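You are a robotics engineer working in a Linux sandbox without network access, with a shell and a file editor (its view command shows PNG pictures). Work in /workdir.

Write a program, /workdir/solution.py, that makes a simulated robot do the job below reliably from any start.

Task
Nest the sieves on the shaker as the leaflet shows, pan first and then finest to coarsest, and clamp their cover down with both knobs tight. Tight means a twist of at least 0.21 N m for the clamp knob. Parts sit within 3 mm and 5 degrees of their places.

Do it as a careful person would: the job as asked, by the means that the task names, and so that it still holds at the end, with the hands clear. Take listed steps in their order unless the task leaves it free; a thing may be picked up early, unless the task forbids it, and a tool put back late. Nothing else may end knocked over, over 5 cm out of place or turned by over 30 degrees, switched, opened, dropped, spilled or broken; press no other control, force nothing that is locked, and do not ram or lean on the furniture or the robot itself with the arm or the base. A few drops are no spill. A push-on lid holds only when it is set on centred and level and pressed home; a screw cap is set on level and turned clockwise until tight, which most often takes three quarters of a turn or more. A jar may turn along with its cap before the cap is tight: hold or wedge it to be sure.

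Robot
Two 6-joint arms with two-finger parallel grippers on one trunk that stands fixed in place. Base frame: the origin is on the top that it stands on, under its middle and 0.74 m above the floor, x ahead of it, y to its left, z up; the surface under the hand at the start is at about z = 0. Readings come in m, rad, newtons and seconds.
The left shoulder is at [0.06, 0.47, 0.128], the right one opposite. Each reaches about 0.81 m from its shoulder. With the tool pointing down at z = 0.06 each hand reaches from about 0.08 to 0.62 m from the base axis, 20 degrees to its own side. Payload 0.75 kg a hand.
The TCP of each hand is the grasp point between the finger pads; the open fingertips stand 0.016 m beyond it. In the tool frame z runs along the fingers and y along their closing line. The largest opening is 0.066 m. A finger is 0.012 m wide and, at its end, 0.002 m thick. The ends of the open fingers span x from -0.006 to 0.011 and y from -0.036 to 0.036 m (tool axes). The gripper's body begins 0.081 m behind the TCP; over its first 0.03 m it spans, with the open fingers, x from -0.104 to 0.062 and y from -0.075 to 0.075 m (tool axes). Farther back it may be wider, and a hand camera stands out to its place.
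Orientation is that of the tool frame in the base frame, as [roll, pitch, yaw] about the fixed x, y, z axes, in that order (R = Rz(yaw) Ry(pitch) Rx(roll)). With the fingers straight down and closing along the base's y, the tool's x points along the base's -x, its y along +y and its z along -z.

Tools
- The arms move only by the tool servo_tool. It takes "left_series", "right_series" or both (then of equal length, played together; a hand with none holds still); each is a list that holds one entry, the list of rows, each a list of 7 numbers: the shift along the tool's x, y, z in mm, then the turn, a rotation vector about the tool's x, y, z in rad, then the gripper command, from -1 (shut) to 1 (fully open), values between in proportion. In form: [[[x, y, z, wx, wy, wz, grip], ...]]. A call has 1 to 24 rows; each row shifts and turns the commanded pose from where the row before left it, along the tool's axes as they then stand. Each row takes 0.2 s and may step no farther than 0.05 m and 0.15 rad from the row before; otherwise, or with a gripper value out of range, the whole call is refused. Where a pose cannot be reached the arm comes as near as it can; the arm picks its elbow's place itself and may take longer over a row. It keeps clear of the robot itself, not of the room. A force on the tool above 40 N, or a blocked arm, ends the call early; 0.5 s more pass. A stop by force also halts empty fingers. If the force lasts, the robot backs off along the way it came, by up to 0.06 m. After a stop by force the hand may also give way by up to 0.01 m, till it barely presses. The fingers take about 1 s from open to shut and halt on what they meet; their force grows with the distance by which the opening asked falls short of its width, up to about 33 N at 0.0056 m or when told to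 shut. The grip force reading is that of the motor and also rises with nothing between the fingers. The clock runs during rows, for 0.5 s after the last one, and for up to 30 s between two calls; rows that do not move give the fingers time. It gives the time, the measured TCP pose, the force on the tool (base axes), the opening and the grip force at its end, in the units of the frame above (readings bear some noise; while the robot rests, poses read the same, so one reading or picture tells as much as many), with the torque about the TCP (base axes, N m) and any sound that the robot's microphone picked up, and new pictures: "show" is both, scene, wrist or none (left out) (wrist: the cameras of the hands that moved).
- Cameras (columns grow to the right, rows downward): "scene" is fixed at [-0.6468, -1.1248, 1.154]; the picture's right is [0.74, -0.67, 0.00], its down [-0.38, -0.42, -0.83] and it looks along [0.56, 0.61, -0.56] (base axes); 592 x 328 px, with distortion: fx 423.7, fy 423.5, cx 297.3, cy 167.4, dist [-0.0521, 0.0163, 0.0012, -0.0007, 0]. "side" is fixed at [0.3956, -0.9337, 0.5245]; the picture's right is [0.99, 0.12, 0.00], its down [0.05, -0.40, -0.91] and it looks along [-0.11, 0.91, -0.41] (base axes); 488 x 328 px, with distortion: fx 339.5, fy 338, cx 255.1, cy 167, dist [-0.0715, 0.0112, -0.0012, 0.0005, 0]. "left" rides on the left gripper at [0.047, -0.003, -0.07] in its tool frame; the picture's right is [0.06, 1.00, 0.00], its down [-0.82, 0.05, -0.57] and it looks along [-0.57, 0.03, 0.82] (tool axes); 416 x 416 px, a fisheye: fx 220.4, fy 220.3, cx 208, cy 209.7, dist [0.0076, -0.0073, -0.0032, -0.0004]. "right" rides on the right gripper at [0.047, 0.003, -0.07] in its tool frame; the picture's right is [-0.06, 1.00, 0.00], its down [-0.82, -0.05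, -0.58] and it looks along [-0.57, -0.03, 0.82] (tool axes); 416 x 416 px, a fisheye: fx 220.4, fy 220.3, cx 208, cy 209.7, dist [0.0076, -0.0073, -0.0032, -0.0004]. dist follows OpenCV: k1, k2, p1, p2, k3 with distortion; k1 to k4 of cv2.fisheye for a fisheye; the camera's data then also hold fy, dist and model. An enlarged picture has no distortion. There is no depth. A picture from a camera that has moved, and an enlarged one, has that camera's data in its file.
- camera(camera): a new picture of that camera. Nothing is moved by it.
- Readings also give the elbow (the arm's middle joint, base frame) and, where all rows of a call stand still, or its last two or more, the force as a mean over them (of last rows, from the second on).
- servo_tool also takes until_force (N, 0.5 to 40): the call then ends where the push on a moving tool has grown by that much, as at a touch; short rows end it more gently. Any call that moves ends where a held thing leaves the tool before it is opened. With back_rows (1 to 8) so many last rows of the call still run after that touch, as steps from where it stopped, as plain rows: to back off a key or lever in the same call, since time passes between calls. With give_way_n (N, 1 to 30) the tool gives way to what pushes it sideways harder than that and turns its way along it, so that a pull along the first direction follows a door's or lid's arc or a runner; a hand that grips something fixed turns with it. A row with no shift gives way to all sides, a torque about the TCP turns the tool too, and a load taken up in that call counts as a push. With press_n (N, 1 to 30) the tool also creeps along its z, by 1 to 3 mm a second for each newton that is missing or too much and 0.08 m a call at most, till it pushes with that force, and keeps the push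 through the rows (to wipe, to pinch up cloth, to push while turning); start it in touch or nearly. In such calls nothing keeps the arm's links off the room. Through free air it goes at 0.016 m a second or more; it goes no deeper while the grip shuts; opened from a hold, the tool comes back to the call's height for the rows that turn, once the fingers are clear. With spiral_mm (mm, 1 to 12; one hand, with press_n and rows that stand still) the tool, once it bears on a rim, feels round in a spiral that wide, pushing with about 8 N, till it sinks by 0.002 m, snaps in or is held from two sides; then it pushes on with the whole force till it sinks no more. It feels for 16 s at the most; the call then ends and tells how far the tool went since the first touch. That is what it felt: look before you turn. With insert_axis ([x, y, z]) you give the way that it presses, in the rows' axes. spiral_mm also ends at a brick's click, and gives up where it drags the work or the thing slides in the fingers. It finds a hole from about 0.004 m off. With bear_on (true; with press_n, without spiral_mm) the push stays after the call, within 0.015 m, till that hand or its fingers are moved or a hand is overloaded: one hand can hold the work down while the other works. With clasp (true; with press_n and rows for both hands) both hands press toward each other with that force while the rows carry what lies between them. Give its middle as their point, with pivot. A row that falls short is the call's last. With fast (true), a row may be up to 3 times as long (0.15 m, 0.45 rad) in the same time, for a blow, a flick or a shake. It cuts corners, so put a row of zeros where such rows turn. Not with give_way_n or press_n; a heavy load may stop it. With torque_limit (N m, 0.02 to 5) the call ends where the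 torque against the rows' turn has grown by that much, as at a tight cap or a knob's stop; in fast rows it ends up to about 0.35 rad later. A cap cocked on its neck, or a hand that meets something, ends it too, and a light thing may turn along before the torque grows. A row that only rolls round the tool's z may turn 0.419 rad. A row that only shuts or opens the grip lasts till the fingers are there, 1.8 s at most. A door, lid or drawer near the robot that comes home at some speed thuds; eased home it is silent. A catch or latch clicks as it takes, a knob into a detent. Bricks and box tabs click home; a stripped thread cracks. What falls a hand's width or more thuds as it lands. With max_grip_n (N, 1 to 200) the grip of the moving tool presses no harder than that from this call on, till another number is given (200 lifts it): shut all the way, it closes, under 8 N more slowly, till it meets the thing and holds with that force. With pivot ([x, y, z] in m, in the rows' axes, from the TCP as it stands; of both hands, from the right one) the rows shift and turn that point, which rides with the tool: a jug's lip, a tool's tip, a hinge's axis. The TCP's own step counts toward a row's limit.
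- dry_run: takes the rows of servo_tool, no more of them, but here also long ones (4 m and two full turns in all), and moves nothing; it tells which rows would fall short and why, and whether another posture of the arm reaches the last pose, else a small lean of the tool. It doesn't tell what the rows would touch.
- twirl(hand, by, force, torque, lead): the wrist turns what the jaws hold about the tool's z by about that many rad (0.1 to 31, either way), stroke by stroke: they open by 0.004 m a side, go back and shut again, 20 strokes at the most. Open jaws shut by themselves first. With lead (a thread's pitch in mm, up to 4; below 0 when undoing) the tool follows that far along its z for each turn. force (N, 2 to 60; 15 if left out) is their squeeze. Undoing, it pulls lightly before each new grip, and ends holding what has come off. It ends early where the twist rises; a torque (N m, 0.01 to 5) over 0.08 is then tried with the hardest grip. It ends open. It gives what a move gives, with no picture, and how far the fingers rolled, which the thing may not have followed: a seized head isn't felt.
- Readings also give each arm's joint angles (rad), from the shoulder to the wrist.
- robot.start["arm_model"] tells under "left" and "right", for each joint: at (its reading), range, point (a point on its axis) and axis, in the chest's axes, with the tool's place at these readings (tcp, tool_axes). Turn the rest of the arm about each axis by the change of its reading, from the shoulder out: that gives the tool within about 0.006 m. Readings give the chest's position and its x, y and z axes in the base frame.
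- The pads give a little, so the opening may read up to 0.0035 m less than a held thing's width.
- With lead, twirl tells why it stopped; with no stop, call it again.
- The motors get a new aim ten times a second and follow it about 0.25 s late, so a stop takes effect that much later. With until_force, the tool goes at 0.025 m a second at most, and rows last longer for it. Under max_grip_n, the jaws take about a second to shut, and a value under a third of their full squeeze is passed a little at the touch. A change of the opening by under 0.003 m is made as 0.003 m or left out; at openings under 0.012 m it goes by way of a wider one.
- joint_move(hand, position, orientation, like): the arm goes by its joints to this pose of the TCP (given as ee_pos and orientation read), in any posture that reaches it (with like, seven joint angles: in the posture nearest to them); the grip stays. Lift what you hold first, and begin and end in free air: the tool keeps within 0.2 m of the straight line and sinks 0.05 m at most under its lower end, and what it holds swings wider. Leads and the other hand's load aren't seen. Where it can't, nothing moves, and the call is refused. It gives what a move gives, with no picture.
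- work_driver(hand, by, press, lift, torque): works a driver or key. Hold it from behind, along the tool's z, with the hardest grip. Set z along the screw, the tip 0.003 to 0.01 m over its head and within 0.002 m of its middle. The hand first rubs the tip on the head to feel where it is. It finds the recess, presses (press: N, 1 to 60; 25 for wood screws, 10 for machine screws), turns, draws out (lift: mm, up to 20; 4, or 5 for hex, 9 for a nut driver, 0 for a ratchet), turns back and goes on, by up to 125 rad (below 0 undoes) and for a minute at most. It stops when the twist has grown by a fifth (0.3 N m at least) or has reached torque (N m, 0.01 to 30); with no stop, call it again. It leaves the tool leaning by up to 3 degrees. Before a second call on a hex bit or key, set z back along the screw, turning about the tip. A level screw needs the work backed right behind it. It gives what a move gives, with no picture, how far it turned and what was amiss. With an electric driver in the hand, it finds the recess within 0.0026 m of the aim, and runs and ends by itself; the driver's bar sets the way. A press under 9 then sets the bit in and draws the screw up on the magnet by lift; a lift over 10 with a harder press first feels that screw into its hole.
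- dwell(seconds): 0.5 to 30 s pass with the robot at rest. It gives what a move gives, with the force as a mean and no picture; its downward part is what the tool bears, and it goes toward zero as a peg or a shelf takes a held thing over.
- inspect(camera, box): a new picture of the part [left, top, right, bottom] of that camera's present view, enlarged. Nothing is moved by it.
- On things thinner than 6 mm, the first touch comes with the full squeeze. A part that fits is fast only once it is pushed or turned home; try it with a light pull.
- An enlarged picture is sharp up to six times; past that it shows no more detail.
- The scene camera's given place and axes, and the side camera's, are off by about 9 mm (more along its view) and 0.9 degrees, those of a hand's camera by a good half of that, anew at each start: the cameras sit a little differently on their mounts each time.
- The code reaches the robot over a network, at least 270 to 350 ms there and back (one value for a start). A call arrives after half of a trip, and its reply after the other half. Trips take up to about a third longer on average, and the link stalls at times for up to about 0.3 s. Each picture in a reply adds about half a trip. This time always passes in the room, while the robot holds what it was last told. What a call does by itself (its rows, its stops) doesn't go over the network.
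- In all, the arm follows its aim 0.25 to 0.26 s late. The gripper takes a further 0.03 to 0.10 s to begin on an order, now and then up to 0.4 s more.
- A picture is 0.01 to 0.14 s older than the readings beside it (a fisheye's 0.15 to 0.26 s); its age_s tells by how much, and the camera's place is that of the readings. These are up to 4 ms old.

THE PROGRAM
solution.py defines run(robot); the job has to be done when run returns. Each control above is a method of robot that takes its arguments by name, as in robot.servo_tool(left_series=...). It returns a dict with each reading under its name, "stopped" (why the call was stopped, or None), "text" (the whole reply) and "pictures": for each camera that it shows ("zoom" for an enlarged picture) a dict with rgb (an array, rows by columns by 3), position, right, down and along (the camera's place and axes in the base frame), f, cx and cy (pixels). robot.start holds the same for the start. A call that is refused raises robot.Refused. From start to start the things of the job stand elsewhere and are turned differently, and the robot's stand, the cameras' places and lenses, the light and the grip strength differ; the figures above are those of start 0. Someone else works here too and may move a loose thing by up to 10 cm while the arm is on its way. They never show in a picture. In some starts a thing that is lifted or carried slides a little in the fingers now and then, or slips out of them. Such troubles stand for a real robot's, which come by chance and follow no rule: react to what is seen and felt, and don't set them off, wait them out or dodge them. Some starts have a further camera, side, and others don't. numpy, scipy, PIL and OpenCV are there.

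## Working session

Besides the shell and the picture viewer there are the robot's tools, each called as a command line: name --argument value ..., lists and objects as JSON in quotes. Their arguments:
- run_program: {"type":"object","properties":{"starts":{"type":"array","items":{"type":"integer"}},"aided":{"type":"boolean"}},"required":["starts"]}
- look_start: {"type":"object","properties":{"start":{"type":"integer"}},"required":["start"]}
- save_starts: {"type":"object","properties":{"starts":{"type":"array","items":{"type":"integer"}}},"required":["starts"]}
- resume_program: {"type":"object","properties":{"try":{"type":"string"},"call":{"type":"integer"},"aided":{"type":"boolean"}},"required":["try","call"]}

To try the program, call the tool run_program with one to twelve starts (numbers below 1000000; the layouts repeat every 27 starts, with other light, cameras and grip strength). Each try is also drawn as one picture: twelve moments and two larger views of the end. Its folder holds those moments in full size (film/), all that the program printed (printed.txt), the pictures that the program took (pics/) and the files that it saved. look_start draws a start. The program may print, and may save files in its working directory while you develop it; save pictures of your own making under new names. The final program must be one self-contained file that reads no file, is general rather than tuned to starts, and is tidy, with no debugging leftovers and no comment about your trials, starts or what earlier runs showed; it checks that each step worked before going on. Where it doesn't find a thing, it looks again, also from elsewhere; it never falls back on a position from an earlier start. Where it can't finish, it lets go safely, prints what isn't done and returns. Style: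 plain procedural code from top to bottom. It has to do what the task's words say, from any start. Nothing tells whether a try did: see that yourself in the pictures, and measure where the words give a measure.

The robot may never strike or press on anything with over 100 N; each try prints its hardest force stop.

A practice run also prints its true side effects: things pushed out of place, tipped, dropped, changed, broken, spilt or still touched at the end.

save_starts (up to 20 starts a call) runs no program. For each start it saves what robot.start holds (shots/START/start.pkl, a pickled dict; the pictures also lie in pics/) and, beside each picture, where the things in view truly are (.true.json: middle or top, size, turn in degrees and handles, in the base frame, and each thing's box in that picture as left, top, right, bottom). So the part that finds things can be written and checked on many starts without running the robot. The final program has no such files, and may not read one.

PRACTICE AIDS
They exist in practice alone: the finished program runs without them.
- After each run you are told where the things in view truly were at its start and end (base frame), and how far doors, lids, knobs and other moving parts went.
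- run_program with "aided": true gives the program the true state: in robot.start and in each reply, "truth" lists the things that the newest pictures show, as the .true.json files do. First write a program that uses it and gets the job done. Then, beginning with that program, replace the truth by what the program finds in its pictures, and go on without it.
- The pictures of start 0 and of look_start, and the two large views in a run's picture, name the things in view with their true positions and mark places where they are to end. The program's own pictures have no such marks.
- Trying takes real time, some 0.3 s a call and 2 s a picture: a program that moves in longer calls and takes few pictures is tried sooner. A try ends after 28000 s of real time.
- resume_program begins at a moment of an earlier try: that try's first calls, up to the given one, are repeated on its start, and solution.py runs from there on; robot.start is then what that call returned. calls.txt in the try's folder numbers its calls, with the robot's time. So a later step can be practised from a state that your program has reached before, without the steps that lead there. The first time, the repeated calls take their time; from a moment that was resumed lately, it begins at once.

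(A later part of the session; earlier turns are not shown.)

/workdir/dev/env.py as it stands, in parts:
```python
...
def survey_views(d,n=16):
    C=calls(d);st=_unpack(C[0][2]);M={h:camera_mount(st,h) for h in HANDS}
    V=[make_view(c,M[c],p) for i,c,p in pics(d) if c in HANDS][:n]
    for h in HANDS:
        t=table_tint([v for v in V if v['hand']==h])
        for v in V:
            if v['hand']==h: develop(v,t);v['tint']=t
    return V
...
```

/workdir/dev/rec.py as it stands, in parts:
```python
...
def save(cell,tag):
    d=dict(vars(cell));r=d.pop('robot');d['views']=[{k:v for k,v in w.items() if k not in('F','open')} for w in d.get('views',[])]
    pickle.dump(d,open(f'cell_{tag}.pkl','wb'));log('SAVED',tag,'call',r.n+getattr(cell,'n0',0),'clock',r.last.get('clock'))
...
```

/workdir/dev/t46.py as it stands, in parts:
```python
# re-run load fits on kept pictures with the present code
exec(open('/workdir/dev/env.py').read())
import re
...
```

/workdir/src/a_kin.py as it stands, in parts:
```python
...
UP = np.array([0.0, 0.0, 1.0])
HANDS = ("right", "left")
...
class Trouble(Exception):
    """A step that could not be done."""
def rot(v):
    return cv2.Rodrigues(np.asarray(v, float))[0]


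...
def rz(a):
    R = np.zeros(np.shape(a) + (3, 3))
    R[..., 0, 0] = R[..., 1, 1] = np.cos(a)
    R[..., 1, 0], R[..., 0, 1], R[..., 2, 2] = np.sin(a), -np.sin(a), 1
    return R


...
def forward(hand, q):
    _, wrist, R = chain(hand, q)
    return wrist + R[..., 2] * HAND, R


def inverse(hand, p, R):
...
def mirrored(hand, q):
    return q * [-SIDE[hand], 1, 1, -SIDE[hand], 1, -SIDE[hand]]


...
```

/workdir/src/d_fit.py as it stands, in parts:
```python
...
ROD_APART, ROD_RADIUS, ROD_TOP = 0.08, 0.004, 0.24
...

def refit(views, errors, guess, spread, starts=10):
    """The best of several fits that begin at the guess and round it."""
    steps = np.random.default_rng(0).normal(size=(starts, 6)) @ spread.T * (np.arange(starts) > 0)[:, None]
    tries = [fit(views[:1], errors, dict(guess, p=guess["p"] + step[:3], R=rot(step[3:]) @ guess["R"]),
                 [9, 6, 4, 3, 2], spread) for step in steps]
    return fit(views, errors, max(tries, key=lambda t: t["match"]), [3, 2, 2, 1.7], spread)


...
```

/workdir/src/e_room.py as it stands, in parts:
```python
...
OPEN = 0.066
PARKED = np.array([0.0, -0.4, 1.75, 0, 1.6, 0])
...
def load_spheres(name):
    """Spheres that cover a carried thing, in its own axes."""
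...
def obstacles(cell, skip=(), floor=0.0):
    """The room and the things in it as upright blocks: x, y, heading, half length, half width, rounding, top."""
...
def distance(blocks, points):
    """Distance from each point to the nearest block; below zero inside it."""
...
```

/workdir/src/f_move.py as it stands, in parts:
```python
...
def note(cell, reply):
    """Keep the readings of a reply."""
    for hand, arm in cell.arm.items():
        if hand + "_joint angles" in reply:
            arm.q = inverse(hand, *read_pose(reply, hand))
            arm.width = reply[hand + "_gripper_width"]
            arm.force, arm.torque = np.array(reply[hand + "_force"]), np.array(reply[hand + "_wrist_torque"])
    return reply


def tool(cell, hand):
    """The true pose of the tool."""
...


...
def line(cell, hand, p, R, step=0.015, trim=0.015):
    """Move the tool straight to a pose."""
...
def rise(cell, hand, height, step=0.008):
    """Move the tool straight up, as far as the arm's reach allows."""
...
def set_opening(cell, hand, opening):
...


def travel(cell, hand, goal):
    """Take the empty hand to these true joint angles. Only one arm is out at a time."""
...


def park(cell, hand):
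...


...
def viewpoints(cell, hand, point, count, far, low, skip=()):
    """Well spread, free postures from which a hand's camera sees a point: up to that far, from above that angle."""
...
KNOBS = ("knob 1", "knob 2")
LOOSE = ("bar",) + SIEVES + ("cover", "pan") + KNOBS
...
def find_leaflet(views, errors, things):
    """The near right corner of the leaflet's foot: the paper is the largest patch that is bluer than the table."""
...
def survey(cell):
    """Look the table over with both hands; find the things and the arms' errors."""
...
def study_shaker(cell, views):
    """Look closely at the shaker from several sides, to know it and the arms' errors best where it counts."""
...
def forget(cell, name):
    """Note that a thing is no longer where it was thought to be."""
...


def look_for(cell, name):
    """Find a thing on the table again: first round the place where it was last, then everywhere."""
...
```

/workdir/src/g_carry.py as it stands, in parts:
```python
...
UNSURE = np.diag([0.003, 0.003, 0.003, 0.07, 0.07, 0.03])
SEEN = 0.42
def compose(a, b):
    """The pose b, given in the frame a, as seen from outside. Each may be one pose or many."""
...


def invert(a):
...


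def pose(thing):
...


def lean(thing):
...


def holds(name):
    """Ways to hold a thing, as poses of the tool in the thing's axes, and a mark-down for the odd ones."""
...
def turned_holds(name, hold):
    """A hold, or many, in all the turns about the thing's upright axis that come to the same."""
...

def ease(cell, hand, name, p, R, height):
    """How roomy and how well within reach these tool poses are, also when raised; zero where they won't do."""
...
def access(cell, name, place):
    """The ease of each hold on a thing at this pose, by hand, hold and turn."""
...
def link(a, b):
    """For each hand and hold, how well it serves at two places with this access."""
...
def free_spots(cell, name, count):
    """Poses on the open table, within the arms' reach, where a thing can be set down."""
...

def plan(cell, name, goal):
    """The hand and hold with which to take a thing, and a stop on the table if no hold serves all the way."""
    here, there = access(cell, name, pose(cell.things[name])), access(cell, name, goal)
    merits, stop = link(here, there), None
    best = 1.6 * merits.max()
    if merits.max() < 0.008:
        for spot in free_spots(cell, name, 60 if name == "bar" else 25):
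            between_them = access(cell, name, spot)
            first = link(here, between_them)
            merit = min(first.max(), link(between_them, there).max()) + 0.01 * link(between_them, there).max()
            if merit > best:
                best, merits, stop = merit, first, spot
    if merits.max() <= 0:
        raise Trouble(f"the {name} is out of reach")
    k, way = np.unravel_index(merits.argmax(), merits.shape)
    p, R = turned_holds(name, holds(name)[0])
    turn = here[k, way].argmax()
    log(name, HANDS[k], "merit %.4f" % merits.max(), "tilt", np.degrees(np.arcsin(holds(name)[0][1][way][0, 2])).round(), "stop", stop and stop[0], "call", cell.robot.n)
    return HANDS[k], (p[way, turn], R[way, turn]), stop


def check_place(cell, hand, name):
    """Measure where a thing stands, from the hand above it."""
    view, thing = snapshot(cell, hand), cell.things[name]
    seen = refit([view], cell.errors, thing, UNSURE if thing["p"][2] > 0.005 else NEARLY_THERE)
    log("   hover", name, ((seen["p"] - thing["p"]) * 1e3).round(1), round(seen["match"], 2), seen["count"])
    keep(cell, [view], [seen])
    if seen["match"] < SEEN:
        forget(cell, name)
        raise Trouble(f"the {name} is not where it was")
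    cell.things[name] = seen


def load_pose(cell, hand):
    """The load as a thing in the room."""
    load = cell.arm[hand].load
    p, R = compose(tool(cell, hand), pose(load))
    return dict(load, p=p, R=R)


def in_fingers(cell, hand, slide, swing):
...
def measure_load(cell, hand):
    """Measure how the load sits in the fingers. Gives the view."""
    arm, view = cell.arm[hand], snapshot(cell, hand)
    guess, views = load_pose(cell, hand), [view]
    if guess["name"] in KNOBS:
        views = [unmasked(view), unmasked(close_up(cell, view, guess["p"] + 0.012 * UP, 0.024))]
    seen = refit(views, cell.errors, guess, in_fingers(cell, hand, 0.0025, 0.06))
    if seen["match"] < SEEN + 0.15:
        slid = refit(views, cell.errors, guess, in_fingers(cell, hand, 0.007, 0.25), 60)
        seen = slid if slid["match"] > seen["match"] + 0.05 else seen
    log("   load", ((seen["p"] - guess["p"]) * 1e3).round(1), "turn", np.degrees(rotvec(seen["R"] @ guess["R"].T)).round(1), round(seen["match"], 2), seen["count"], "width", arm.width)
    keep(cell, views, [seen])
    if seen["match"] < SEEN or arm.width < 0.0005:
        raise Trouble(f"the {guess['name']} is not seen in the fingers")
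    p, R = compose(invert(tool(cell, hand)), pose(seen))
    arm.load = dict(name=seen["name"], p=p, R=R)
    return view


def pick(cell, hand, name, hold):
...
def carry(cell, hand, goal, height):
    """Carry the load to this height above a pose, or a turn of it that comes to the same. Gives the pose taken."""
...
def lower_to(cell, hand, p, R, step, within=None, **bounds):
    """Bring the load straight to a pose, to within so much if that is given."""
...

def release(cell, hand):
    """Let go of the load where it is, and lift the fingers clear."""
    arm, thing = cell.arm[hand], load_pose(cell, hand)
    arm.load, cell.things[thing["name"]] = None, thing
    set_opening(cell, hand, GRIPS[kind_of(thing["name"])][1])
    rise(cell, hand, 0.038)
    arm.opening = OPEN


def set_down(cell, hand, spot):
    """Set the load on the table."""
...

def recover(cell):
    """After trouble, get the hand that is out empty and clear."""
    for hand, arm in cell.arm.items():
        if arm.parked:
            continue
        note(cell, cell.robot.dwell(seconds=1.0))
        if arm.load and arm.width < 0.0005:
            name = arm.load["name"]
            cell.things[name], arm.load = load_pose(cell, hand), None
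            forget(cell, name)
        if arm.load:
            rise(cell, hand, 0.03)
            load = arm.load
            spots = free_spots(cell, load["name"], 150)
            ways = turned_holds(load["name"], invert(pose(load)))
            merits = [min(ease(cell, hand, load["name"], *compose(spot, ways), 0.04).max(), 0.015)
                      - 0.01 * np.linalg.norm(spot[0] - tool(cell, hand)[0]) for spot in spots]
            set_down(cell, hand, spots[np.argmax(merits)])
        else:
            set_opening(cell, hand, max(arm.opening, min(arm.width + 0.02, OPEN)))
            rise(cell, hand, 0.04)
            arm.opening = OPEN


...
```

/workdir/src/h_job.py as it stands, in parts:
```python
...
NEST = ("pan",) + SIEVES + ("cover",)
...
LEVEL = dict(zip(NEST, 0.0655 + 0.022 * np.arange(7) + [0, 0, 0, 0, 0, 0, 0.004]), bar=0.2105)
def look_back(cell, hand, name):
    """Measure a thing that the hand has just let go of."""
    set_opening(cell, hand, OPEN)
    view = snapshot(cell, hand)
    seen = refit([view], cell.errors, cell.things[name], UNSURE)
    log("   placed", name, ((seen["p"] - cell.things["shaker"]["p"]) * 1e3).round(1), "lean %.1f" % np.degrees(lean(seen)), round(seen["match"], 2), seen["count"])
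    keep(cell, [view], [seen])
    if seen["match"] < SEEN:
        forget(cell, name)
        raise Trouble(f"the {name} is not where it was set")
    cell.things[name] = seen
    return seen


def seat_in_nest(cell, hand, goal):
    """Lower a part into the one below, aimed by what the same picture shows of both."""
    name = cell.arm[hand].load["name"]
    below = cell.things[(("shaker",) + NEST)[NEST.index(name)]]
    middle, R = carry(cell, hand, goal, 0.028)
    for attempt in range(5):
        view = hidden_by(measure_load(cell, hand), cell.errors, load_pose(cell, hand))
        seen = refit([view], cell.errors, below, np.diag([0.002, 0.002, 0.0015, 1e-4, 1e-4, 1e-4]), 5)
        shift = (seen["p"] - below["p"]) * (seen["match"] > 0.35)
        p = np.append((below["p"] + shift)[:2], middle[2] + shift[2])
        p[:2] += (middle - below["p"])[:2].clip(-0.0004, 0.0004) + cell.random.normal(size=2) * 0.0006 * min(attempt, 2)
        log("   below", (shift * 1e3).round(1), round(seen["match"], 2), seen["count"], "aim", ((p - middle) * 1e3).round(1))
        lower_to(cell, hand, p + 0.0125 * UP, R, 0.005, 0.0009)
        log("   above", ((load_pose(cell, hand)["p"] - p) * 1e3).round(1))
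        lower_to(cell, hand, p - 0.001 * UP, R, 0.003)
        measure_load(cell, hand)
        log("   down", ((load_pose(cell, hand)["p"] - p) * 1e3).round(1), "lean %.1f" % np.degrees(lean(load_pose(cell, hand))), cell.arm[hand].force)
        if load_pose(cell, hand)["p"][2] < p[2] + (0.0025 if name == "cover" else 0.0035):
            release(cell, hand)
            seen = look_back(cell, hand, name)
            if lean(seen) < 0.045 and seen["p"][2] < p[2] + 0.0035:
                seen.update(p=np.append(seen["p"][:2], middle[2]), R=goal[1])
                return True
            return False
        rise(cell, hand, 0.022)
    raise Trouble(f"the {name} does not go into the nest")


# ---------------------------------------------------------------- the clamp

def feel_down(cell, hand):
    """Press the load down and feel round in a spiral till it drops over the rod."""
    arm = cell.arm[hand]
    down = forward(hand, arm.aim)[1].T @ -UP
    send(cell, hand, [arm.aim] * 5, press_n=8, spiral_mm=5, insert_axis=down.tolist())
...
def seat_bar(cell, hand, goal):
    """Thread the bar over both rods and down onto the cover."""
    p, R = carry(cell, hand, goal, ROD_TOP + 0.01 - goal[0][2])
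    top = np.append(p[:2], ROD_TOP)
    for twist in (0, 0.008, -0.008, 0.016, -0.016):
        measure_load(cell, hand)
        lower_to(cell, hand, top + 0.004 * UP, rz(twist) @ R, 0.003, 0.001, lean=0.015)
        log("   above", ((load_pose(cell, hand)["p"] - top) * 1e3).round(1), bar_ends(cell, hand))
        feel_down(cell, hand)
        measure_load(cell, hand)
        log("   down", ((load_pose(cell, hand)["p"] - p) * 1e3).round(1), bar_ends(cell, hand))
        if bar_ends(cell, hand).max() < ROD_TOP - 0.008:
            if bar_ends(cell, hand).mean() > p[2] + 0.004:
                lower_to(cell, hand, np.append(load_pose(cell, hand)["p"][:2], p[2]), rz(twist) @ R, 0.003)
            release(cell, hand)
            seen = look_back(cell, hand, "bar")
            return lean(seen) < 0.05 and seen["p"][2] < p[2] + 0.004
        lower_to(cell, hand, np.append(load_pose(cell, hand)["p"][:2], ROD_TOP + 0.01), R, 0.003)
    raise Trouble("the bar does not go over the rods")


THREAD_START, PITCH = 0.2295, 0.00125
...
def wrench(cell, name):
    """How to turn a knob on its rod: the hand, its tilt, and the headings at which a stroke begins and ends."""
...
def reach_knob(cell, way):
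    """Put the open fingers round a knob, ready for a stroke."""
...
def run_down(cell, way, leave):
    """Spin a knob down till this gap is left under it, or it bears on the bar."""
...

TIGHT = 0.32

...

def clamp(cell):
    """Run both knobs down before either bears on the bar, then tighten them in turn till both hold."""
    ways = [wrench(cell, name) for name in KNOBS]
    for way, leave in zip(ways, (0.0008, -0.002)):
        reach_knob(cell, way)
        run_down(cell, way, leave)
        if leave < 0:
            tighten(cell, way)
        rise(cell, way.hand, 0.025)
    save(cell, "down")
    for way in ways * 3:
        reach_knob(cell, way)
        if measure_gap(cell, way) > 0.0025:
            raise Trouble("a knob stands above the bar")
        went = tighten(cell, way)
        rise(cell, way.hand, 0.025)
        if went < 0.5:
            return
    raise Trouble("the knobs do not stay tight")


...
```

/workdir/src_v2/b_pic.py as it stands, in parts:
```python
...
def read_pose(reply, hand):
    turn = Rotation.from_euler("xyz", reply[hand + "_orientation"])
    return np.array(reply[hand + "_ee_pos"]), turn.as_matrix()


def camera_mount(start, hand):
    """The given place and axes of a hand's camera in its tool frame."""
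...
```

View /workdir/v/a.png

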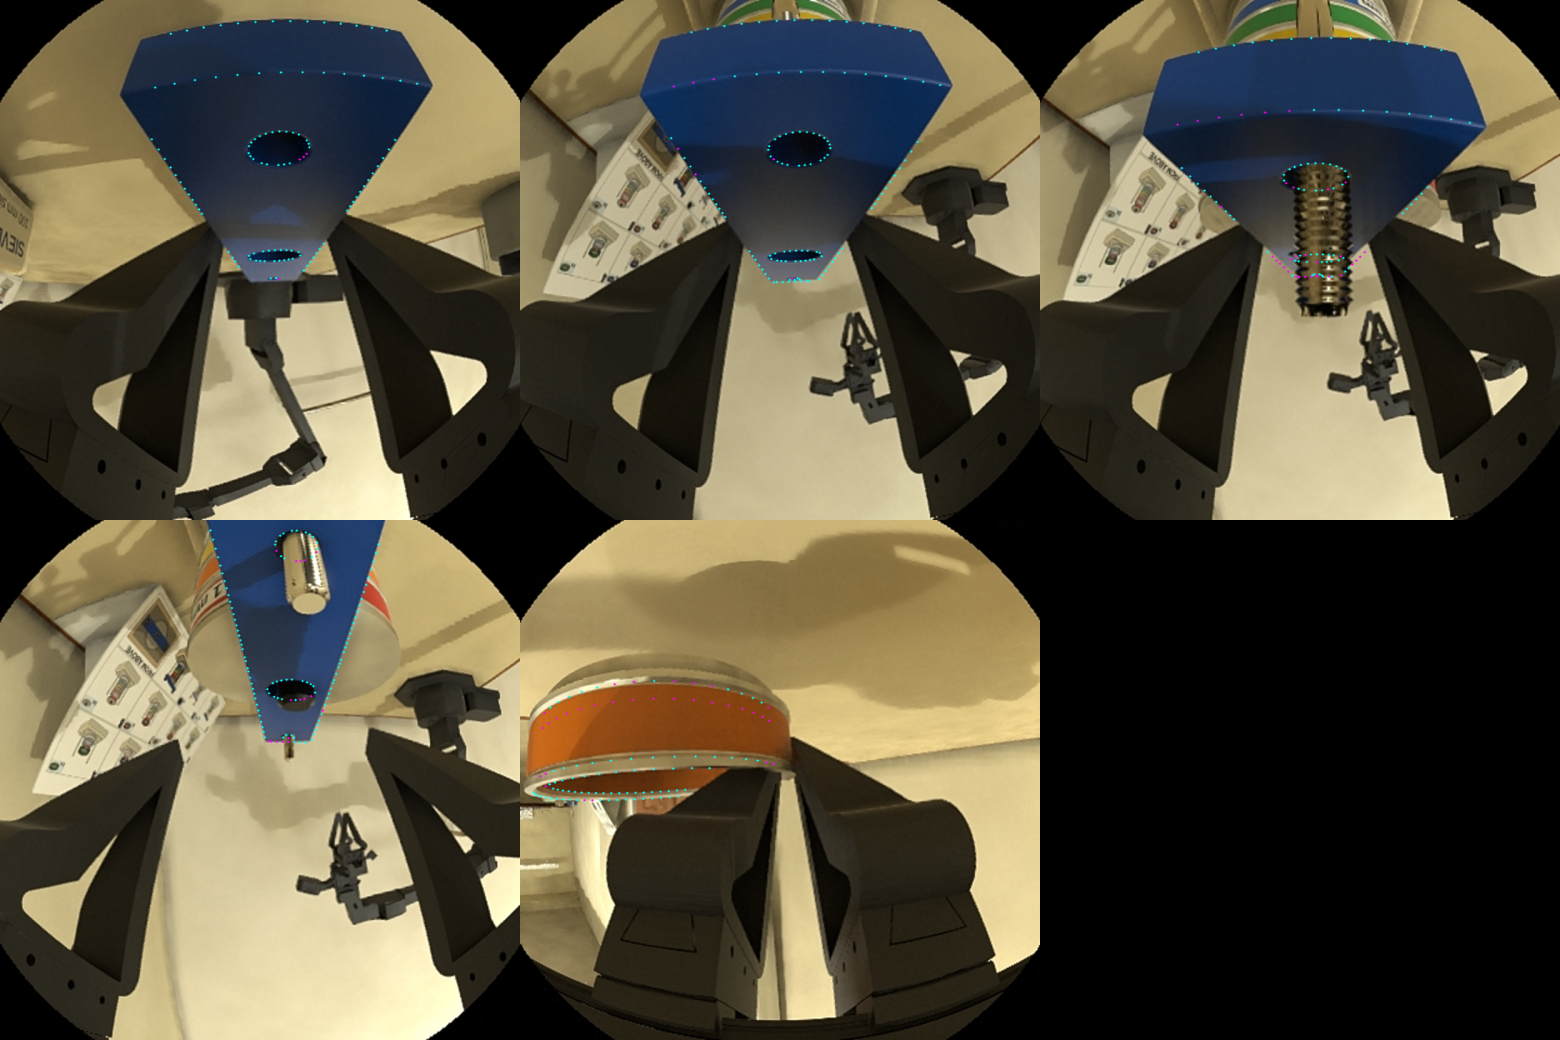

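```bash
cd /workdir && python - <<'E'
def sub(f,a,b,n=1):
    s=open(f).read();assert s.count(a)>=1,(f,a);open(f,'w').write(s.replace(a,b) if n==0 else s.replace(a,b,n))
def cut(f,a,b,new):
    s=open(f).read();i=s.index(a);j=s.index(b,i) if b else len(s);open(f,'w').write(s[:i]+new+s[j:])
f='src/d_fit.py'
sub(f,'''                 [9, 6, 4, 3, 2], spread) for step in steps]
''','''                 [14, 9, 6, 4, 3, 2][k % 3:], spread) for k, step in enumerate(steps)]
''')
sub(f,'def refit(views, errors, guess, spread, starts=10):','def refit(views, errors, guess, spread, starts=18):')
f='src/g_carry.py'
sub(f,'''    if seen["match"] < SEEN + 0.15:
''','''    if seen["match"] < 0.7:
''')
cut(f,'def plan(','def check_place','''def plan(cell, name, goal):
    """The hand and hold with which to take a thing, and a stop on the table if no hold serves well all the way."""
    here, there = access(cell, name, pose(cell.things[name])), access(cell, name, goal)
    merits, stop = link(here, there), None
    best = 1.7 * merits.max()
    if merits.max() < 0.012:
        for spot in free_spots(cell, name, 60 if name == "bar" else 25):
            midway = access(cell, name, spot)
            first, second = link(here, midway), link(midway, there).max()
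            merit = min(first.max(), second) + 0.01 * second
            if merit > best and second > 1.7 * link(here, there).max():
                best, merits, stop = merit, first, spot
    if merits.max() <= 0:
        raise Trouble(f"the {name} is out of reach")
    k, way = np.unravel_index(merits.argmax(), merits.shape)
    p, R = turned_holds(name, holds(name)[0])
    turn = here[k, way].argmax()
    log(name, HANDS[k], "merit %.4f" % merits.max(), "tilt", np.degrees(np.arcsin(holds(name)[0][1][way][0, 2])).round(), "stop", stop and stop[0], "call", cell.robot.n)
    return HANDS[k], (p[way, turn], R[way, turn]), stop


def in_the_way(cell, name):
    """The loose thing, if any, that keeps the hands from this one."""
    thing = cell.things[name]
    best, culprit = 2 * access(cell, name, pose(thing)).max() + 0.002, None
    if best > 0.01:
        return None
    for near in list(cell.things.values()):
        if near["name"] not in (name, "shaker") and near["p"][2] < 0.02 and np.linalg.norm(near["p"] - thing["p"]) < 0.25:
            del cell.things[near["name"]]
            merit = access(cell, name, pose(thing)).max()
            cell.things[near["name"]] = near
            if merit > best and access(cell, near["name"], pose(near)).max() > 0:
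                best, culprit = merit, near["name"]
    return culprit


def move_aside(cell, name, away_from):
    """Set a thing down elsewhere on the table."""
    here = access(cell, name, pose(cell.things[name]))
    spots = [spot for spot in free_spots(cell, name, 30) if np.linalg.norm(spot[0] - away_from) > 0.25]
    if not spots:
        raise Trouble(f"there is no room for the {name}")
    goal = max(spots, key=lambda spot: link(here, access(cell, name, spot)).max())
    hand, hold, stop = plan(cell, name, goal)
    pick(cell, hand, name, hold)
    set_down(cell, hand, stop or goal)


''')
cut(f,'def recover(',None,'''def unload(cell, hand):
    """Set the load on the table, at the nearest roomy spot that it can be carried to."""
    load = cell.arm[hand].load
    spots, ways = free_spots(cell, load["name"], 150), turned_holds(load["name"], invert(pose(load)))
    merits = [min(ease(cell, hand, load["name"], *compose(spot, ways), 0.04).max(), 0.02)
              - 0.01 * np.linalg.norm(spot[0] - tool(cell, hand)[0]) for spot in spots]
    set_down(cell, hand, spots[cell.random.choice(np.argsort(merits)[-4:])])


def recover(cell):
    """Get the hand that is out empty and clear of the things round it."""
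    for hand, arm in cell.arm.items():
        if arm.parked:
            continue
        note(cell, cell.robot.dwell(seconds=1.0))
        if arm.load and arm.width < 0.0005:
            name = arm.load["name"]
            cell.things[name], arm.load = load_pose(cell, hand), None
            forget(cell, name)
        if arm.load:
            rise(cell, hand, 0.03)
            unload(cell, hand)
        else:
            set_opening(cell, hand, max(arm.opening, min(arm.width + 0.02, OPEN)))
            rise(cell, hand, 0.04)
            arm.opening = OPEN


def bring(cell, name, goal, seat):
    """Take a thing toward its goal. seat does the last part; tells whether the thing then sits right."""
    for lost in list(cell.missing):
        look_for(cell, lost)
    culprit = in_the_way(cell, name)
    if culprit:
        log("in the way", culprit)
        move_aside(cell, culprit, cell.things[name]["p"])
    hand, hold, stop = plan(cell, name, goal)
    pick(cell, hand, name, hold)
    if stop:
        set_down(cell, hand, stop)
        return False
    return seat(cell, hand, goal)
''')
f='src/h_job.py'
cut(f,'def seat_in_nest(','# ---------------------------------------------------------------- the clamp','''def seat_in_nest(cell, hand, goal):
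    """Lower a part into the one below, aimed by what the same picture shows of both, and centre it on the shaker."""
    name = cell.arm[hand].load["name"]
    below = cell.things[(("shaker",) + NEST)[NEST.index(name)]]
    middle, R = carry(cell, hand, goal, 0.028)
    for attempt in range(5):
        view = hidden_by(measure_load(cell, hand), cell.errors, load_pose(cell, hand))
        seen = refit([view], cell.errors, below, np.diag([0.002, 0.002, 0.0015, 1e-4, 1e-4, 1e-4]), 6)
        shift = (seen["p"] - below["p"]) * (seen["match"] > 0.35)
        mouth = np.append((below["p"] + shift)[:2], middle[2] + shift[2])
        inward = (middle + shift / 2 - mouth) * [1, 1, 0]
        inward /= max(1, np.linalg.norm(inward) / 0.0015)
        stray = cell.random.normal(size=3) * [0.0006, 0.0006, 0] * min(attempt, 2)
        log("   below", (shift * 1e3).round(1), round(seen["match"], 2), seen["count"], "mouth", ((mouth - middle) * 1e3).round(1), "inward", (inward * 1e3).round(1))
        lower_to(cell, hand, mouth + inward / 3 + stray + 0.0125 * UP, R, 0.005, 0.0009)
        log("   above", ((load_pose(cell, hand)["p"] - mouth) * 1e3).round(1))
        lower_to(cell, hand, mouth + inward + 0.002 * UP, R, 0.003)
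        measure_load(cell, hand)
        log("   down", ((load_pose(cell, hand)["p"] - mouth) * 1e3).round(1), "lean %.1f" % np.degrees(lean(load_pose(cell, hand))), cell.arm[hand].force)
        if load_pose(cell, hand)["p"][2] < mouth[2] + 0.0075:
            lower_to(cell, hand, mouth + inward + 0.0015 * UP, R, 0.003, 0.0008, height=0.0013)
        log("   centred", ((load_pose(cell, hand)["p"] - mouth) * 1e3).round(1))
        if load_pose(cell, hand)["p"][2] < mouth[2] + (0.003 if name == "cover" else 0.004):
            release(cell, hand)
            seen = look_back(cell, hand, name)
            if lean(seen) < 0.045 and seen["p"][2] < mouth[2] + 0.0035 and np.linalg.norm((seen["p"] - middle)[:2]) < 0.0028:
                seen.update(p=np.append(seen["p"][:2], middle[2]), R=goal[1])
                return True
            return False
        rise(cell, hand, 0.022)
    raise Trouble(f"the {name} does not go into the nest")


''')
sub(f,'''            release(cell, hand)
            cell.things[name].update(p=np.append(p[:2], knob["p"][2] - shift[2]), R=goal[1])
            return True
''','''            release(cell, hand)
            knob = look_back(cell, hand, name)
            if knob["p"][2] > top[2] - 0.005 or np.linalg.norm((knob["p"] - top)[:2]) > 0.005:
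                return False
            knob.update(p=np.append(p[:2], THREAD_START), R=goal[1])
            return True
''')
sub(f,'''    view = snapshot(cell, hand)
    seen = refit([view], cell.errors, cell.things[name], UNSURE)
''','''    view = snapshot(cell, hand)
    seen = refit([view], cell.errors, cell.things[name], UNSURE)
    if seen["match"] < SEEN:
        views = []
        for q in viewpoints(cell, hand, cell.things[name]["p"], 2, 0.22, 0.6, [name]):
            travel(cell, hand, q)
            views.append(snapshot(cell, hand))
        seen = refit(views + [view], cell.errors, cell.things[name], 2.5 * UNSURE, 60)
''')
cut(f,'def clamp(',None,'''def run_knob(cell, name, leave):
    way = wrench(cell, name)
    reach_knob(cell, way)
    run_down(cell, way, leave)
    rise(cell, way.hand, 0.025)
    return True


def tighten_knobs(cell):
    """Tighten the knobs in turn, till one that was tight before still is."""
    ways = [wrench(cell, name) for name in KNOBS[::-1]]
    for count, way in enumerate(ways * 4):
        reach_knob(cell, way)
        if measure_gap(cell, way) > 0.0025:
            run_down(cell, way, 0)
        went = tighten(cell, way)
        rise(cell, way.hand, 0.025)
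        if count >= 2 and went < 0.5:
            return True
    return False


# ---------------------------------------------------------------- the job

def find_things(cell):
    cell.things.clear()
    cell.missing.clear()
    study_shaker(cell, survey(cell))
    for name in list(cell.missing):
        look_for(cell, name)
    if cell.things[KNOBS[0]]["p"][1] > cell.things[KNOBS[1]]["p"][1]:
        cell.things.update({a: dict(cell.things[b], name=a) for a, b in (KNOBS, KNOBS[::-1])})
    return True


def nest(cell, name):
    shaker = cell.things["shaker"]
    return bring(cell, name, (shaker["p"] + LEVEL[name] * UP, shaker["R"]), seat_in_nest)


def lay_bar(cell):
    shaker = cell.things["shaker"]
    return bring(cell, "bar", (shaker["p"] + LEVEL["bar"] * UP, shaker["R"] @ rz(np.pi / 2)), seat_bar)


def put_knob(cell, name):
    shaker, side = cell.things["shaker"], 2 * KNOBS.index(name) - 1
    return bring(cell, name, (shaker["p"] + shaker["R"] @ [0, side * ROD_APART, THREAD_START], shaker["R"]), seat_knob)


# The first knob stops short of the bar, since one knob alone would tip it.
STEPS = ([("find the parts", find_things, ())] + [(f"nest the {name}", nest, (name,)) for name in NEST]
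         + [("lay the bar", lay_bar, ())] + [(f"put on {name}", put_knob, (name,)) for name in KNOBS]
         + [(f"run down {name}", run_knob, (name, gap)) for name, gap in zip(KNOBS, (0.0008, 0))]
         + [("tighten the knobs", tighten_knobs, ())])


def insist(cell, tries, step, *arguments):
    """Try a step till it tells that it is done; after trouble, get clear first. Gives what is still amiss, if any."""
    amiss, troubled = "it did not come right", False
    for _ in range(tries):
        try:
            if troubled:
                recover(cell)
                troubled = False
            if step(cell, *arguments):
                return None
        except (Trouble, cell.robot.Refused) as trouble:
            log("TROUBLE", trouble, "call", cell.robot.n)
            amiss, troubled = str(trouble), True
    return amiss


def stand_clear(cell):
    if any(arm.load or arm.opening < OPEN for arm in cell.arm.values()):
        recover(cell)
    for hand in HANDS:
        park(cell, hand)
    return True


def new_cell(robot):
    """All that is known about the robot and the things round it."""
    cell = SimpleNamespace(robot=robot, things={}, missing={}, tint={}, random=np.random.default_rng(0),
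                           errors={hand: np.zeros(12) for hand in HANDS},
                           mount={hand: camera_mount(robot.start, hand) for hand in HANDS},
                           arm={hand: SimpleNamespace(opening=OPEN, sent=OPEN, load=None, lost=True, parked=True)
                                for hand in HANDS})
    note(cell, robot.start)
    return cell


def work(cell, first=0):
    for k, (title, step, arguments) in list(enumerate(STEPS))[first:]:
        amiss = insist(cell, 8, step, *arguments)
        if amiss:
            print(f"Not done: {', '.join(entry[0] for entry in STEPS[k:])} ({amiss}).")
            break
        save(cell, k)
    else:
        print("The nest is clamped and both knobs are tight.")
    amiss = insist(cell, 5, stand_clear)
    if amiss:
        print(f"Not done: take the hands clear ({amiss}).")
''')
sub(f,'''            return lean(seen) < 0.05 and seen["p"][2] < p[2] + 0.004
''','''            if lean(seen) > 0.06 or seen["p"][2] > p[2] + 0.004:
                return False
            seen.update(p=p, R=R)
            return True
''')
sub(f,'TIGHT = 0.32','TIGHT = 0.34')
E
cat > dev/kin.py <<'E'
# kinematic dry simulation of the whole job: python kin.py first last [seed]
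exec(open('/workdir/dev/env.py').read())
import json
os.chdir('/tmp')
class Fake:
    class Refused(Exception): pass
    def __init__(s): s.n=0;s.q={h:mirrored(h,PARKED) for h in HANDS};s.w={h:OPEN for h in HANDS};s.last={'stopped':None};s.worst=[1,''];s.rows=0
    def reply(s):
        r={'stopped':None}
        for h in HANDS:
            p,R=forward(h,s.q[h]);r.update({h+'_joint angles':0,h+'_ee_pos':p,h+'_orientation':Rotation.from_matrix(R).as_euler('xyz'),h+'_gripper_width':max(s.w[h],0.003),h+'_force':[0,0,0],h+'_wrist_torque':[0,0,0]})
        return r
    def dwell(s,**k): return s.reply()
    def joint_move(s,hand,position,orientation): s.q[hand]=inverse(hand,np.array(position),Rotation.from_euler('xyz',orientation).as_matrix());return s.reply()
    def servo_tool(s,**k):
        s.n+=1
        for h in HANDS:
            if h+'_series' in k:
                p,R=forward(h,s.q[h])
                for row in k[h+'_series'][0]:
                    s.rows+=1;assert np.linalg.norm(row[:3])<=50 and np.linalg.norm(row[3:6])<=0.15
                    p=p+R@np.array(row[:3])/1e3;R=R@rot(row[3:6]);s.w[h]=(row[6]+1)*OPEN/2
                    if mirrored(h,inverse(h,p,R))[0]>1.34: print('WAIST')
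                s.q[h]=inverse(h,p,R)
        return s.reply()
friction=lambda q:(np.zeros(6),np.zeros(6))
snapshot=lambda *a:None
keep=save=lambda *a:None
hidden_by=lambda *a:None
refit=lambda v,e,g,*a:dict(g,match=0.8,count=99)
measure_load=lambda *a:None
def feel_down(cell,hand):
    p,R=tool(cell,hand);line(cell,hand,p-0.034*UP,R)
def measure_gap(cell,way): return cell.things[way.name]['p'][2]-0.2225
def tighten(cell,way): return 0
OUT=[]
def log(*a):
    if not str(a[0]).startswith('  '): OUT.append(' '.join(map(str,a)))
LAY=pickle.load(open('/workdir/dev/layouts.pkl','rb'))
for s in range(int(sys.argv[1]),int(sys.argv[2])):
    seed=int(sys.argv[3]) if len(sys.argv)>3 else 0;rnd=np.random.default_rng(seed*100+s)
    things,leaf=LAY[s];things={k:dict(v) for k,v in things.items()}
    r=Fake();cell=SimpleNamespace(robot=r,things=things,missing={},leaflet=leaf,random=np.random.default_rng(seed),errors={h:rnd.normal(size=12)*0.02 for h in HANDS},arm={h:SimpleNamespace(opening=OPEN,sent=OPEN,load=None,lost=False,parked=True,aim=r.q[h],side=np.zeros(6)) for h in HANDS})
    note(cell,r.reply());OUT.clear();moved=[]
    if seed:
        for name in rnd.permutation(LOOSE)[:4]:
            for _ in range(50):
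                t=things[name];p=t['p']+rz(rnd.uniform(0,7))[:,0]*rnd.uniform(0.04,0.1);c=dict(t,p=p);sp=load_spheres(name);pts=sp[:,:3]@c['R'].T+p
                if (distance(obstacles(cell,[name])[1:],pts)-sp[:,3]).min()>0.015 and p[0]<0.63: things[str(name)]=c;moved.append(str(name));break
    if things[KNOBS[0]]["p"][1]>things[KNOBS[1]]["p"][1]: things.update({a:dict(things[b],name=a) for a,b in(KNOBS,KNOBS[::-1])})
    t=time.process_time();pos={k:v['p'][:2].round(2) for k,v in things.items()};work(cell,1)
    low=[l for l in OUT if 'TROUBLE' in l or 'in the way' in l or ('merit' in l and (float(l.split('merit ')[1][:6])<0.007))]
    print(s,'cpu %.0f'%(time.process_time()-t),'rows',r.rows,'stops',[l.split(' merit')[0] for l in OUT if 'stop [' in l],'tilts',[int(float(l.split('tilt ')[1].split()[0])) for l in OUT if 'tilt ' in l],*['\n     '+l[:100] for l in low[:5]],pos if any('TROUBLE' in l for l in low) else '',flush=True)
E
cat dev/t25.py; ls runs | head -60 | tr '\n' ' '; ls shots/24 shots/24/pics
```

```text
exec(open('dev/env.py').read())
out={}
for s in eval(sys.argv[1]):
    d=f'runs/012_start{s}';V=survey_views(d);tr=truth(d);t=time.time()
    E=rough_errors(V);r=np.linalg.norm(DEBUG['res'],axis=1);T=[]
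    for n in ('bar',)+SIEVES: T.append(search(V,E,n,uncovered(T)))
    calibrate(V,T,E,[4,3,2,1.5])
    for n in ('shaker','cover','pan','knob 1','knob 2'): T.append(search(V,E,n,uncovered(T)))
    calibrate(V,T,E,[2,1.5,1.2,1,1]);out[s]=E,T
    o=''
    for th in T:
        n=th['name'];e=min([(th['p']-v[0])[:2]*1e3 for k,v in tr.items() if k.startswith(n[:4])] or [th['p'][:2]*1e3],key=np.linalg.norm)
        o+=f"{n[:2]}({e[0]:.0f},{e[1]:.0f}) {th['likeness']*100:.0f}:{th['match']*100:.0f} "
    print(s,o,'yaw',round(np.degrees(heading(T[6]['R'][:,0])),1),'t',round(time.time()-t,1),flush=True)
    pickle.dump(out[s],open(f'v/sv{s}.pkl','wb'))
003_start1 004_start0 005_start0 006_start0 007_start0 007_start1 007_start2 008_start0 009_start0 010_start0 011_start0 011_start1 012_start0 012_start1 012_start10 012_start11 012_start12 012_start13 012_start14 012_start15 012_start16 012_start17 012_start18 012_start19 012_start2 012_start20 012_start21 012_start22 012_start23 012_start3 012_start4 012_start5 012_start6 012_start7 012_start8 012_start9 013_start12 013_start13 013_start14 013_start15 013_start16 013_start17 013_start18 013_start19 013_start20 013_start21 013_start22 013_start23 014_start0 015_start0 016_start0 017_start0 018_start0 019_start0 020_start0 021_start0 022_start0 023_start0 024_start0 025_start0 shots/24:
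pics
start.pkl

shots/24/pics:
000_left.json
000_left.png
000_left.true.json
000_right.json
000_right.png
000_right.true.json
000_scene.json
000_scene.png
000_scene.true.json
000_side.json
000_side.png
000_side.true.json
```

```bash
cd /workdir && cat > dev/t47.py <<'E'
exec(open('dev/env.py').read())
import json
L={}
for s in range(27):
    if s<24:
        E,T=pickle.load(open(f'v/sv{s}.pkl','rb'));things={t['name']:t for t in T}
        leaf=find_leaflet(survey_views(f'runs/012_start{s}'),E,things)
        L[s]=things,leaf;print(s,things['shaker']['p'][:2].round(3),leaf.round(3),(leaf-things['shaker']['p'][:2]).round(3))
    else:
        for c in('scene','side','left','right'):
            try: T=json.load(open(f'shots/{s}/pics/000_{c}.true.json'))
            except: continue
            T=T if isinstance(T,list) else T['things']
            print(s,c,[(t['name'][-5:],t['centre'][:2],t['yaw']) for t in T])
pickle.dump(L,open('dev/layouts.pkl','wb'))
E
python dev/t47.py
```

```text
0 [0.445 0.044] [0.583 0.145] [0.138 0.101]
1 [0.437 0.037] [0.565 0.124] [0.128 0.087]
2 [0.428 0.037] [0.532 0.112] [0.104 0.075]
3 [0.437 0.085] [0.553 0.22 ] [0.116 0.135]
4 [0.433 0.094] [0.562 0.145] [0.129 0.051]
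5 [0.436 0.04 ] [0.559 0.16 ] [0.123 0.12 ]
6 [0.426 0.043] [0.538 0.214] [0.112 0.171]
7 [ 0.432 -0.005] [0.547 0.145] [0.115 0.15 ]
8 [ 0.436 -0.016] [0.565 0.142] [0.129 0.158]
9 [0.438 0.089] [0.556 0.148] [0.118 0.059]
10 [0.431 0.041] [0.55 0.16] [0.119 0.119]
11 [0.432 0.039] [0.568 0.103] [0.136 0.064]
12 [0.382 0.039] [0.493 0.157] [0.111 0.118]
13 [ 0.335 -0.06 ] [0.46  0.112] [0.125 0.172]
14 [0.434 0.037] [0.536 0.232] [0.102 0.195]
15 [ 0.387 -0.01 ] [0.514 0.085] [0.127 0.095]
16 [0.437 0.035] [0.541 0.091] [0.104 0.056]
17 [0.43 0.09] [0.514 0.25 ] [0.084 0.16 ]
18 [0.441 0.04 ] [0.58  0.202] [0.139 0.162]
19 [0.438 0.043] [0.565 0.205] [0.127 0.162]
20 [0.436 0.041] [0.514 0.223] [0.078 0.182]
21 [0.434 0.042] [0.559 0.196] [0.125 0.154]
22 [0.438 0.036] [0.574 0.187] [0.136 0.151]
23 [0.436 0.042] [0.553 0.193] [0.117 0.151]
24 scene [('h pan', [0.485, -0.408], 22.0), ('sieve', [0.286, 0.397], -79.0), ('sieve', [0.213, -0.008], -92.0), ('sieve', [0.434, 0.227], 9.0), ('sieve', [0.341, -0.423], -99.0), ('sieve', [0.264, 0.156], -104.0), ('cover', [0.479, 0.387], -5.0), ('p bar', [0.497, -0.196], 166.0), (' knob', [0.42, -0.122], 98.0), ('aflet', [0.677, 0.419], -89.0)]
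24 side [('h pan', [0.485, -0.408], 22.0), ('sieve', [0.286, 0.397], -79.0), ('sieve', [0.213, -0.008], -92.0), ('sieve', [0.434, 0.227], 9.0), ('sieve', [0.341, -0.423], -99.0), ('sieve', [0.264, 0.156], -104.0), ('cover', [0.479, 0.387], -5.0), ('p bar', [0.497, -0.196], 166.0), (' knob', [0.42, -0.122], 98.0), ('aflet', [0.677, 0.419], -89.0)]
24 left [('h pan', [0.485, -0.408], 22.0), ('sieve', [0.286, 0.397], -79.0), ('sieve', [0.213, -0.008], -92.0), ('sieve', [0.434, 0.227], 9.0), ('sieve', [0.341, -0.423], -99.0), ('sieve', [0.264, 0.156], -104.0), ('cover', [0.479, 0.387], -5.0), ('p bar', [0.497, -0.196], 166.0), (' knob', [0.42, -0.122], 98.0), ('aflet', [0.677, 0.419], -89.0)]
24 right [('h pan', [0.485, -0.408], 22.0), ('sieve', [0.286, 0.397], -79.0), ('sieve', [0.213, -0.008], -92.0), ('sieve', [0.434, 0.227], 9.0), ('sieve', [0.341, -0.423], -99.0), ('sieve', [0.264, 0.156], -104.0), ('cover', [0.479, 0.387], -5.0), ('p bar', [0.497, -0.196], 166.0), (' knob', [0.42, -0.122], 98.0), ('aflet', [0.677, 0.419], -89.0)]
25 scene [('h pan', [0.381, -0.159], -99.0), ('sieve', [0.232, 0.435], -63.0), ('sieve', [0.198, -0.139], 30.0), ('sieve', [0.418, 0.287], 165.0), ('sieve', [0.314, -0.401], 123.0), ('sieve', [0.185, 0.229], -180.0), ('cover', [0.439, 0.452], -53.0), ('p bar', [0.215, 0.042], -158.0), (' knob', [0.527, -0.22], 127.0), (' knob', [0.572, -0.07], 150.0), ('aflet', [0.662, 0.395], -87.0)]
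25 side [('h pan', [0.381, -0.159], -99.0), ('sieve', [0.232, 0.435], -63.0), ('sieve', [0.198, -0.139], 30.0), ('sieve', [0.418, 0.287], 165.0), ('sieve', [0.314, -0.401], 123.0), ('sieve', [0.185, 0.229], -180.0), ('cover', [0.439, 0.452], -53.0), ('p bar', [0.215, 0.042], -158.0), (' knob', [0.527, -0.22], 127.0), (' knob', [0.572, -0.07], 150.0), ('aflet', [0.662, 0.395], -87.0)]
25 left [('h pan', [0.381, -0.159], -99.0), ('sieve', [0.232, 0.435], -63.0), ('sieve', [0.198, -0.139], 30.0), ('sieve', [0.418, 0.287], 165.0), ('sieve', [0.314, -0.401], 123.0), ('sieve', [0.185, 0.229], -180.0), ('cover', [0.439, 0.452], -53.0), ('p bar', [0.215, 0.042], -158.0), (' knob', [0.527, -0.22], 127.0), (' knob', [0.572, -0.07], 150.0), ('aflet', [0.662, 0.395], -87.0)]
25 right [('h pan', [0.381, -0.159], -99.0), ('sieve', [0.232, 0.435], -63.0), ('sieve', [0.198, -0.139], 30.0), ('sieve', [0.418, 0.287], 165.0), ('sieve', [0.314, -0.401], 123.0), ('sieve', [0.185, 0.229], -180.0), ('cover', [0.439, 0.452], -53.0), ('p bar', [0.215, 0.042], -158.0), (' knob', [0.527, -0.22], 127.0), (' knob', [0.572, -0.07], 150.0), ('aflet', [0.662, 0.395], -87.0)]
26 scene [('h pan', [0.519, -0.227], 50.0), ('sieve', [0.26, 0.435], 117.0), ('sieve', [0.369, -0.227], -90.0), ('sieve', [0.454, 0.289], 150.0), ('sieve', [0.18, -0.26], -67.0), ('sieve', [0.272, 0.159], -89.0), ('cover', [0.445, 0.449], -107.0), ('p bar', [0.209, -0.005], -62.0), (' knob', [0.167, -0.142], -50.0), (' knob', [0.6, 0.017], -126.0), ('aflet', [0.665, 0.4], -88.0)]
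26 side [('h pan', [0.519, -0.227], 50.0), ('sieve', [0.26, 0.435], 117.0), ('sieve', [0.369, -0.227], -90.0), ('sieve', [0.454, 0.289], 150.0), ('sieve', [0.18, -0.26], -67.0), ('sieve', [0.272, 0.159], -89.0), ('cover', [0.445, 0.449], -107.0), ('p bar', [0.209, -0.005], -62.0), (' knob', [0.167, -0.142], -50.0), (' knob', [0.6, 0.017], -126.0), ('aflet', [0.665, 0.4], -88.0)]
26 left [('h pan', [0.519, -0.227], 50.0), ('sieve', [0.26, 0.435], 117.0), ('sieve', [0.369, -0.227], -90.0), ('sieve', [0.454, 0.289], 150.0), ('sieve', [0.18, -0.26], -67.0), ('sieve', [0.272, 0.159], -89.0), ('cover', [0.445, 0.449], -107.0), ('p bar', [0.209, -0.005], -62.0), (' knob', [0.167, -0.142], -50.0), (' knob', [0.6, 0.017], -126.0), ('aflet', [0.665, 0.4], -88.0)]
26 right [('h pan', [0.519, -0.227], 50.0), ('sieve', [0.26, 0.435], 117.0), ('sieve', [0.369, -0.227], -90.0), ('sieve', [0.454, 0.289], 150.0), ('sieve', [0.18, -0.26], -67.0), ('sieve', [0.272, 0.159], -89.0), ('cover', [0.445, 0.449], -107.0), ('p bar', [0.209, -0.005], -62.0), (' knob', [0.167, -0.142], -50.0), (' knob', [0.6, 0.017], -126.0), ('aflet', [0.665, 0.4], -88.0)]
```

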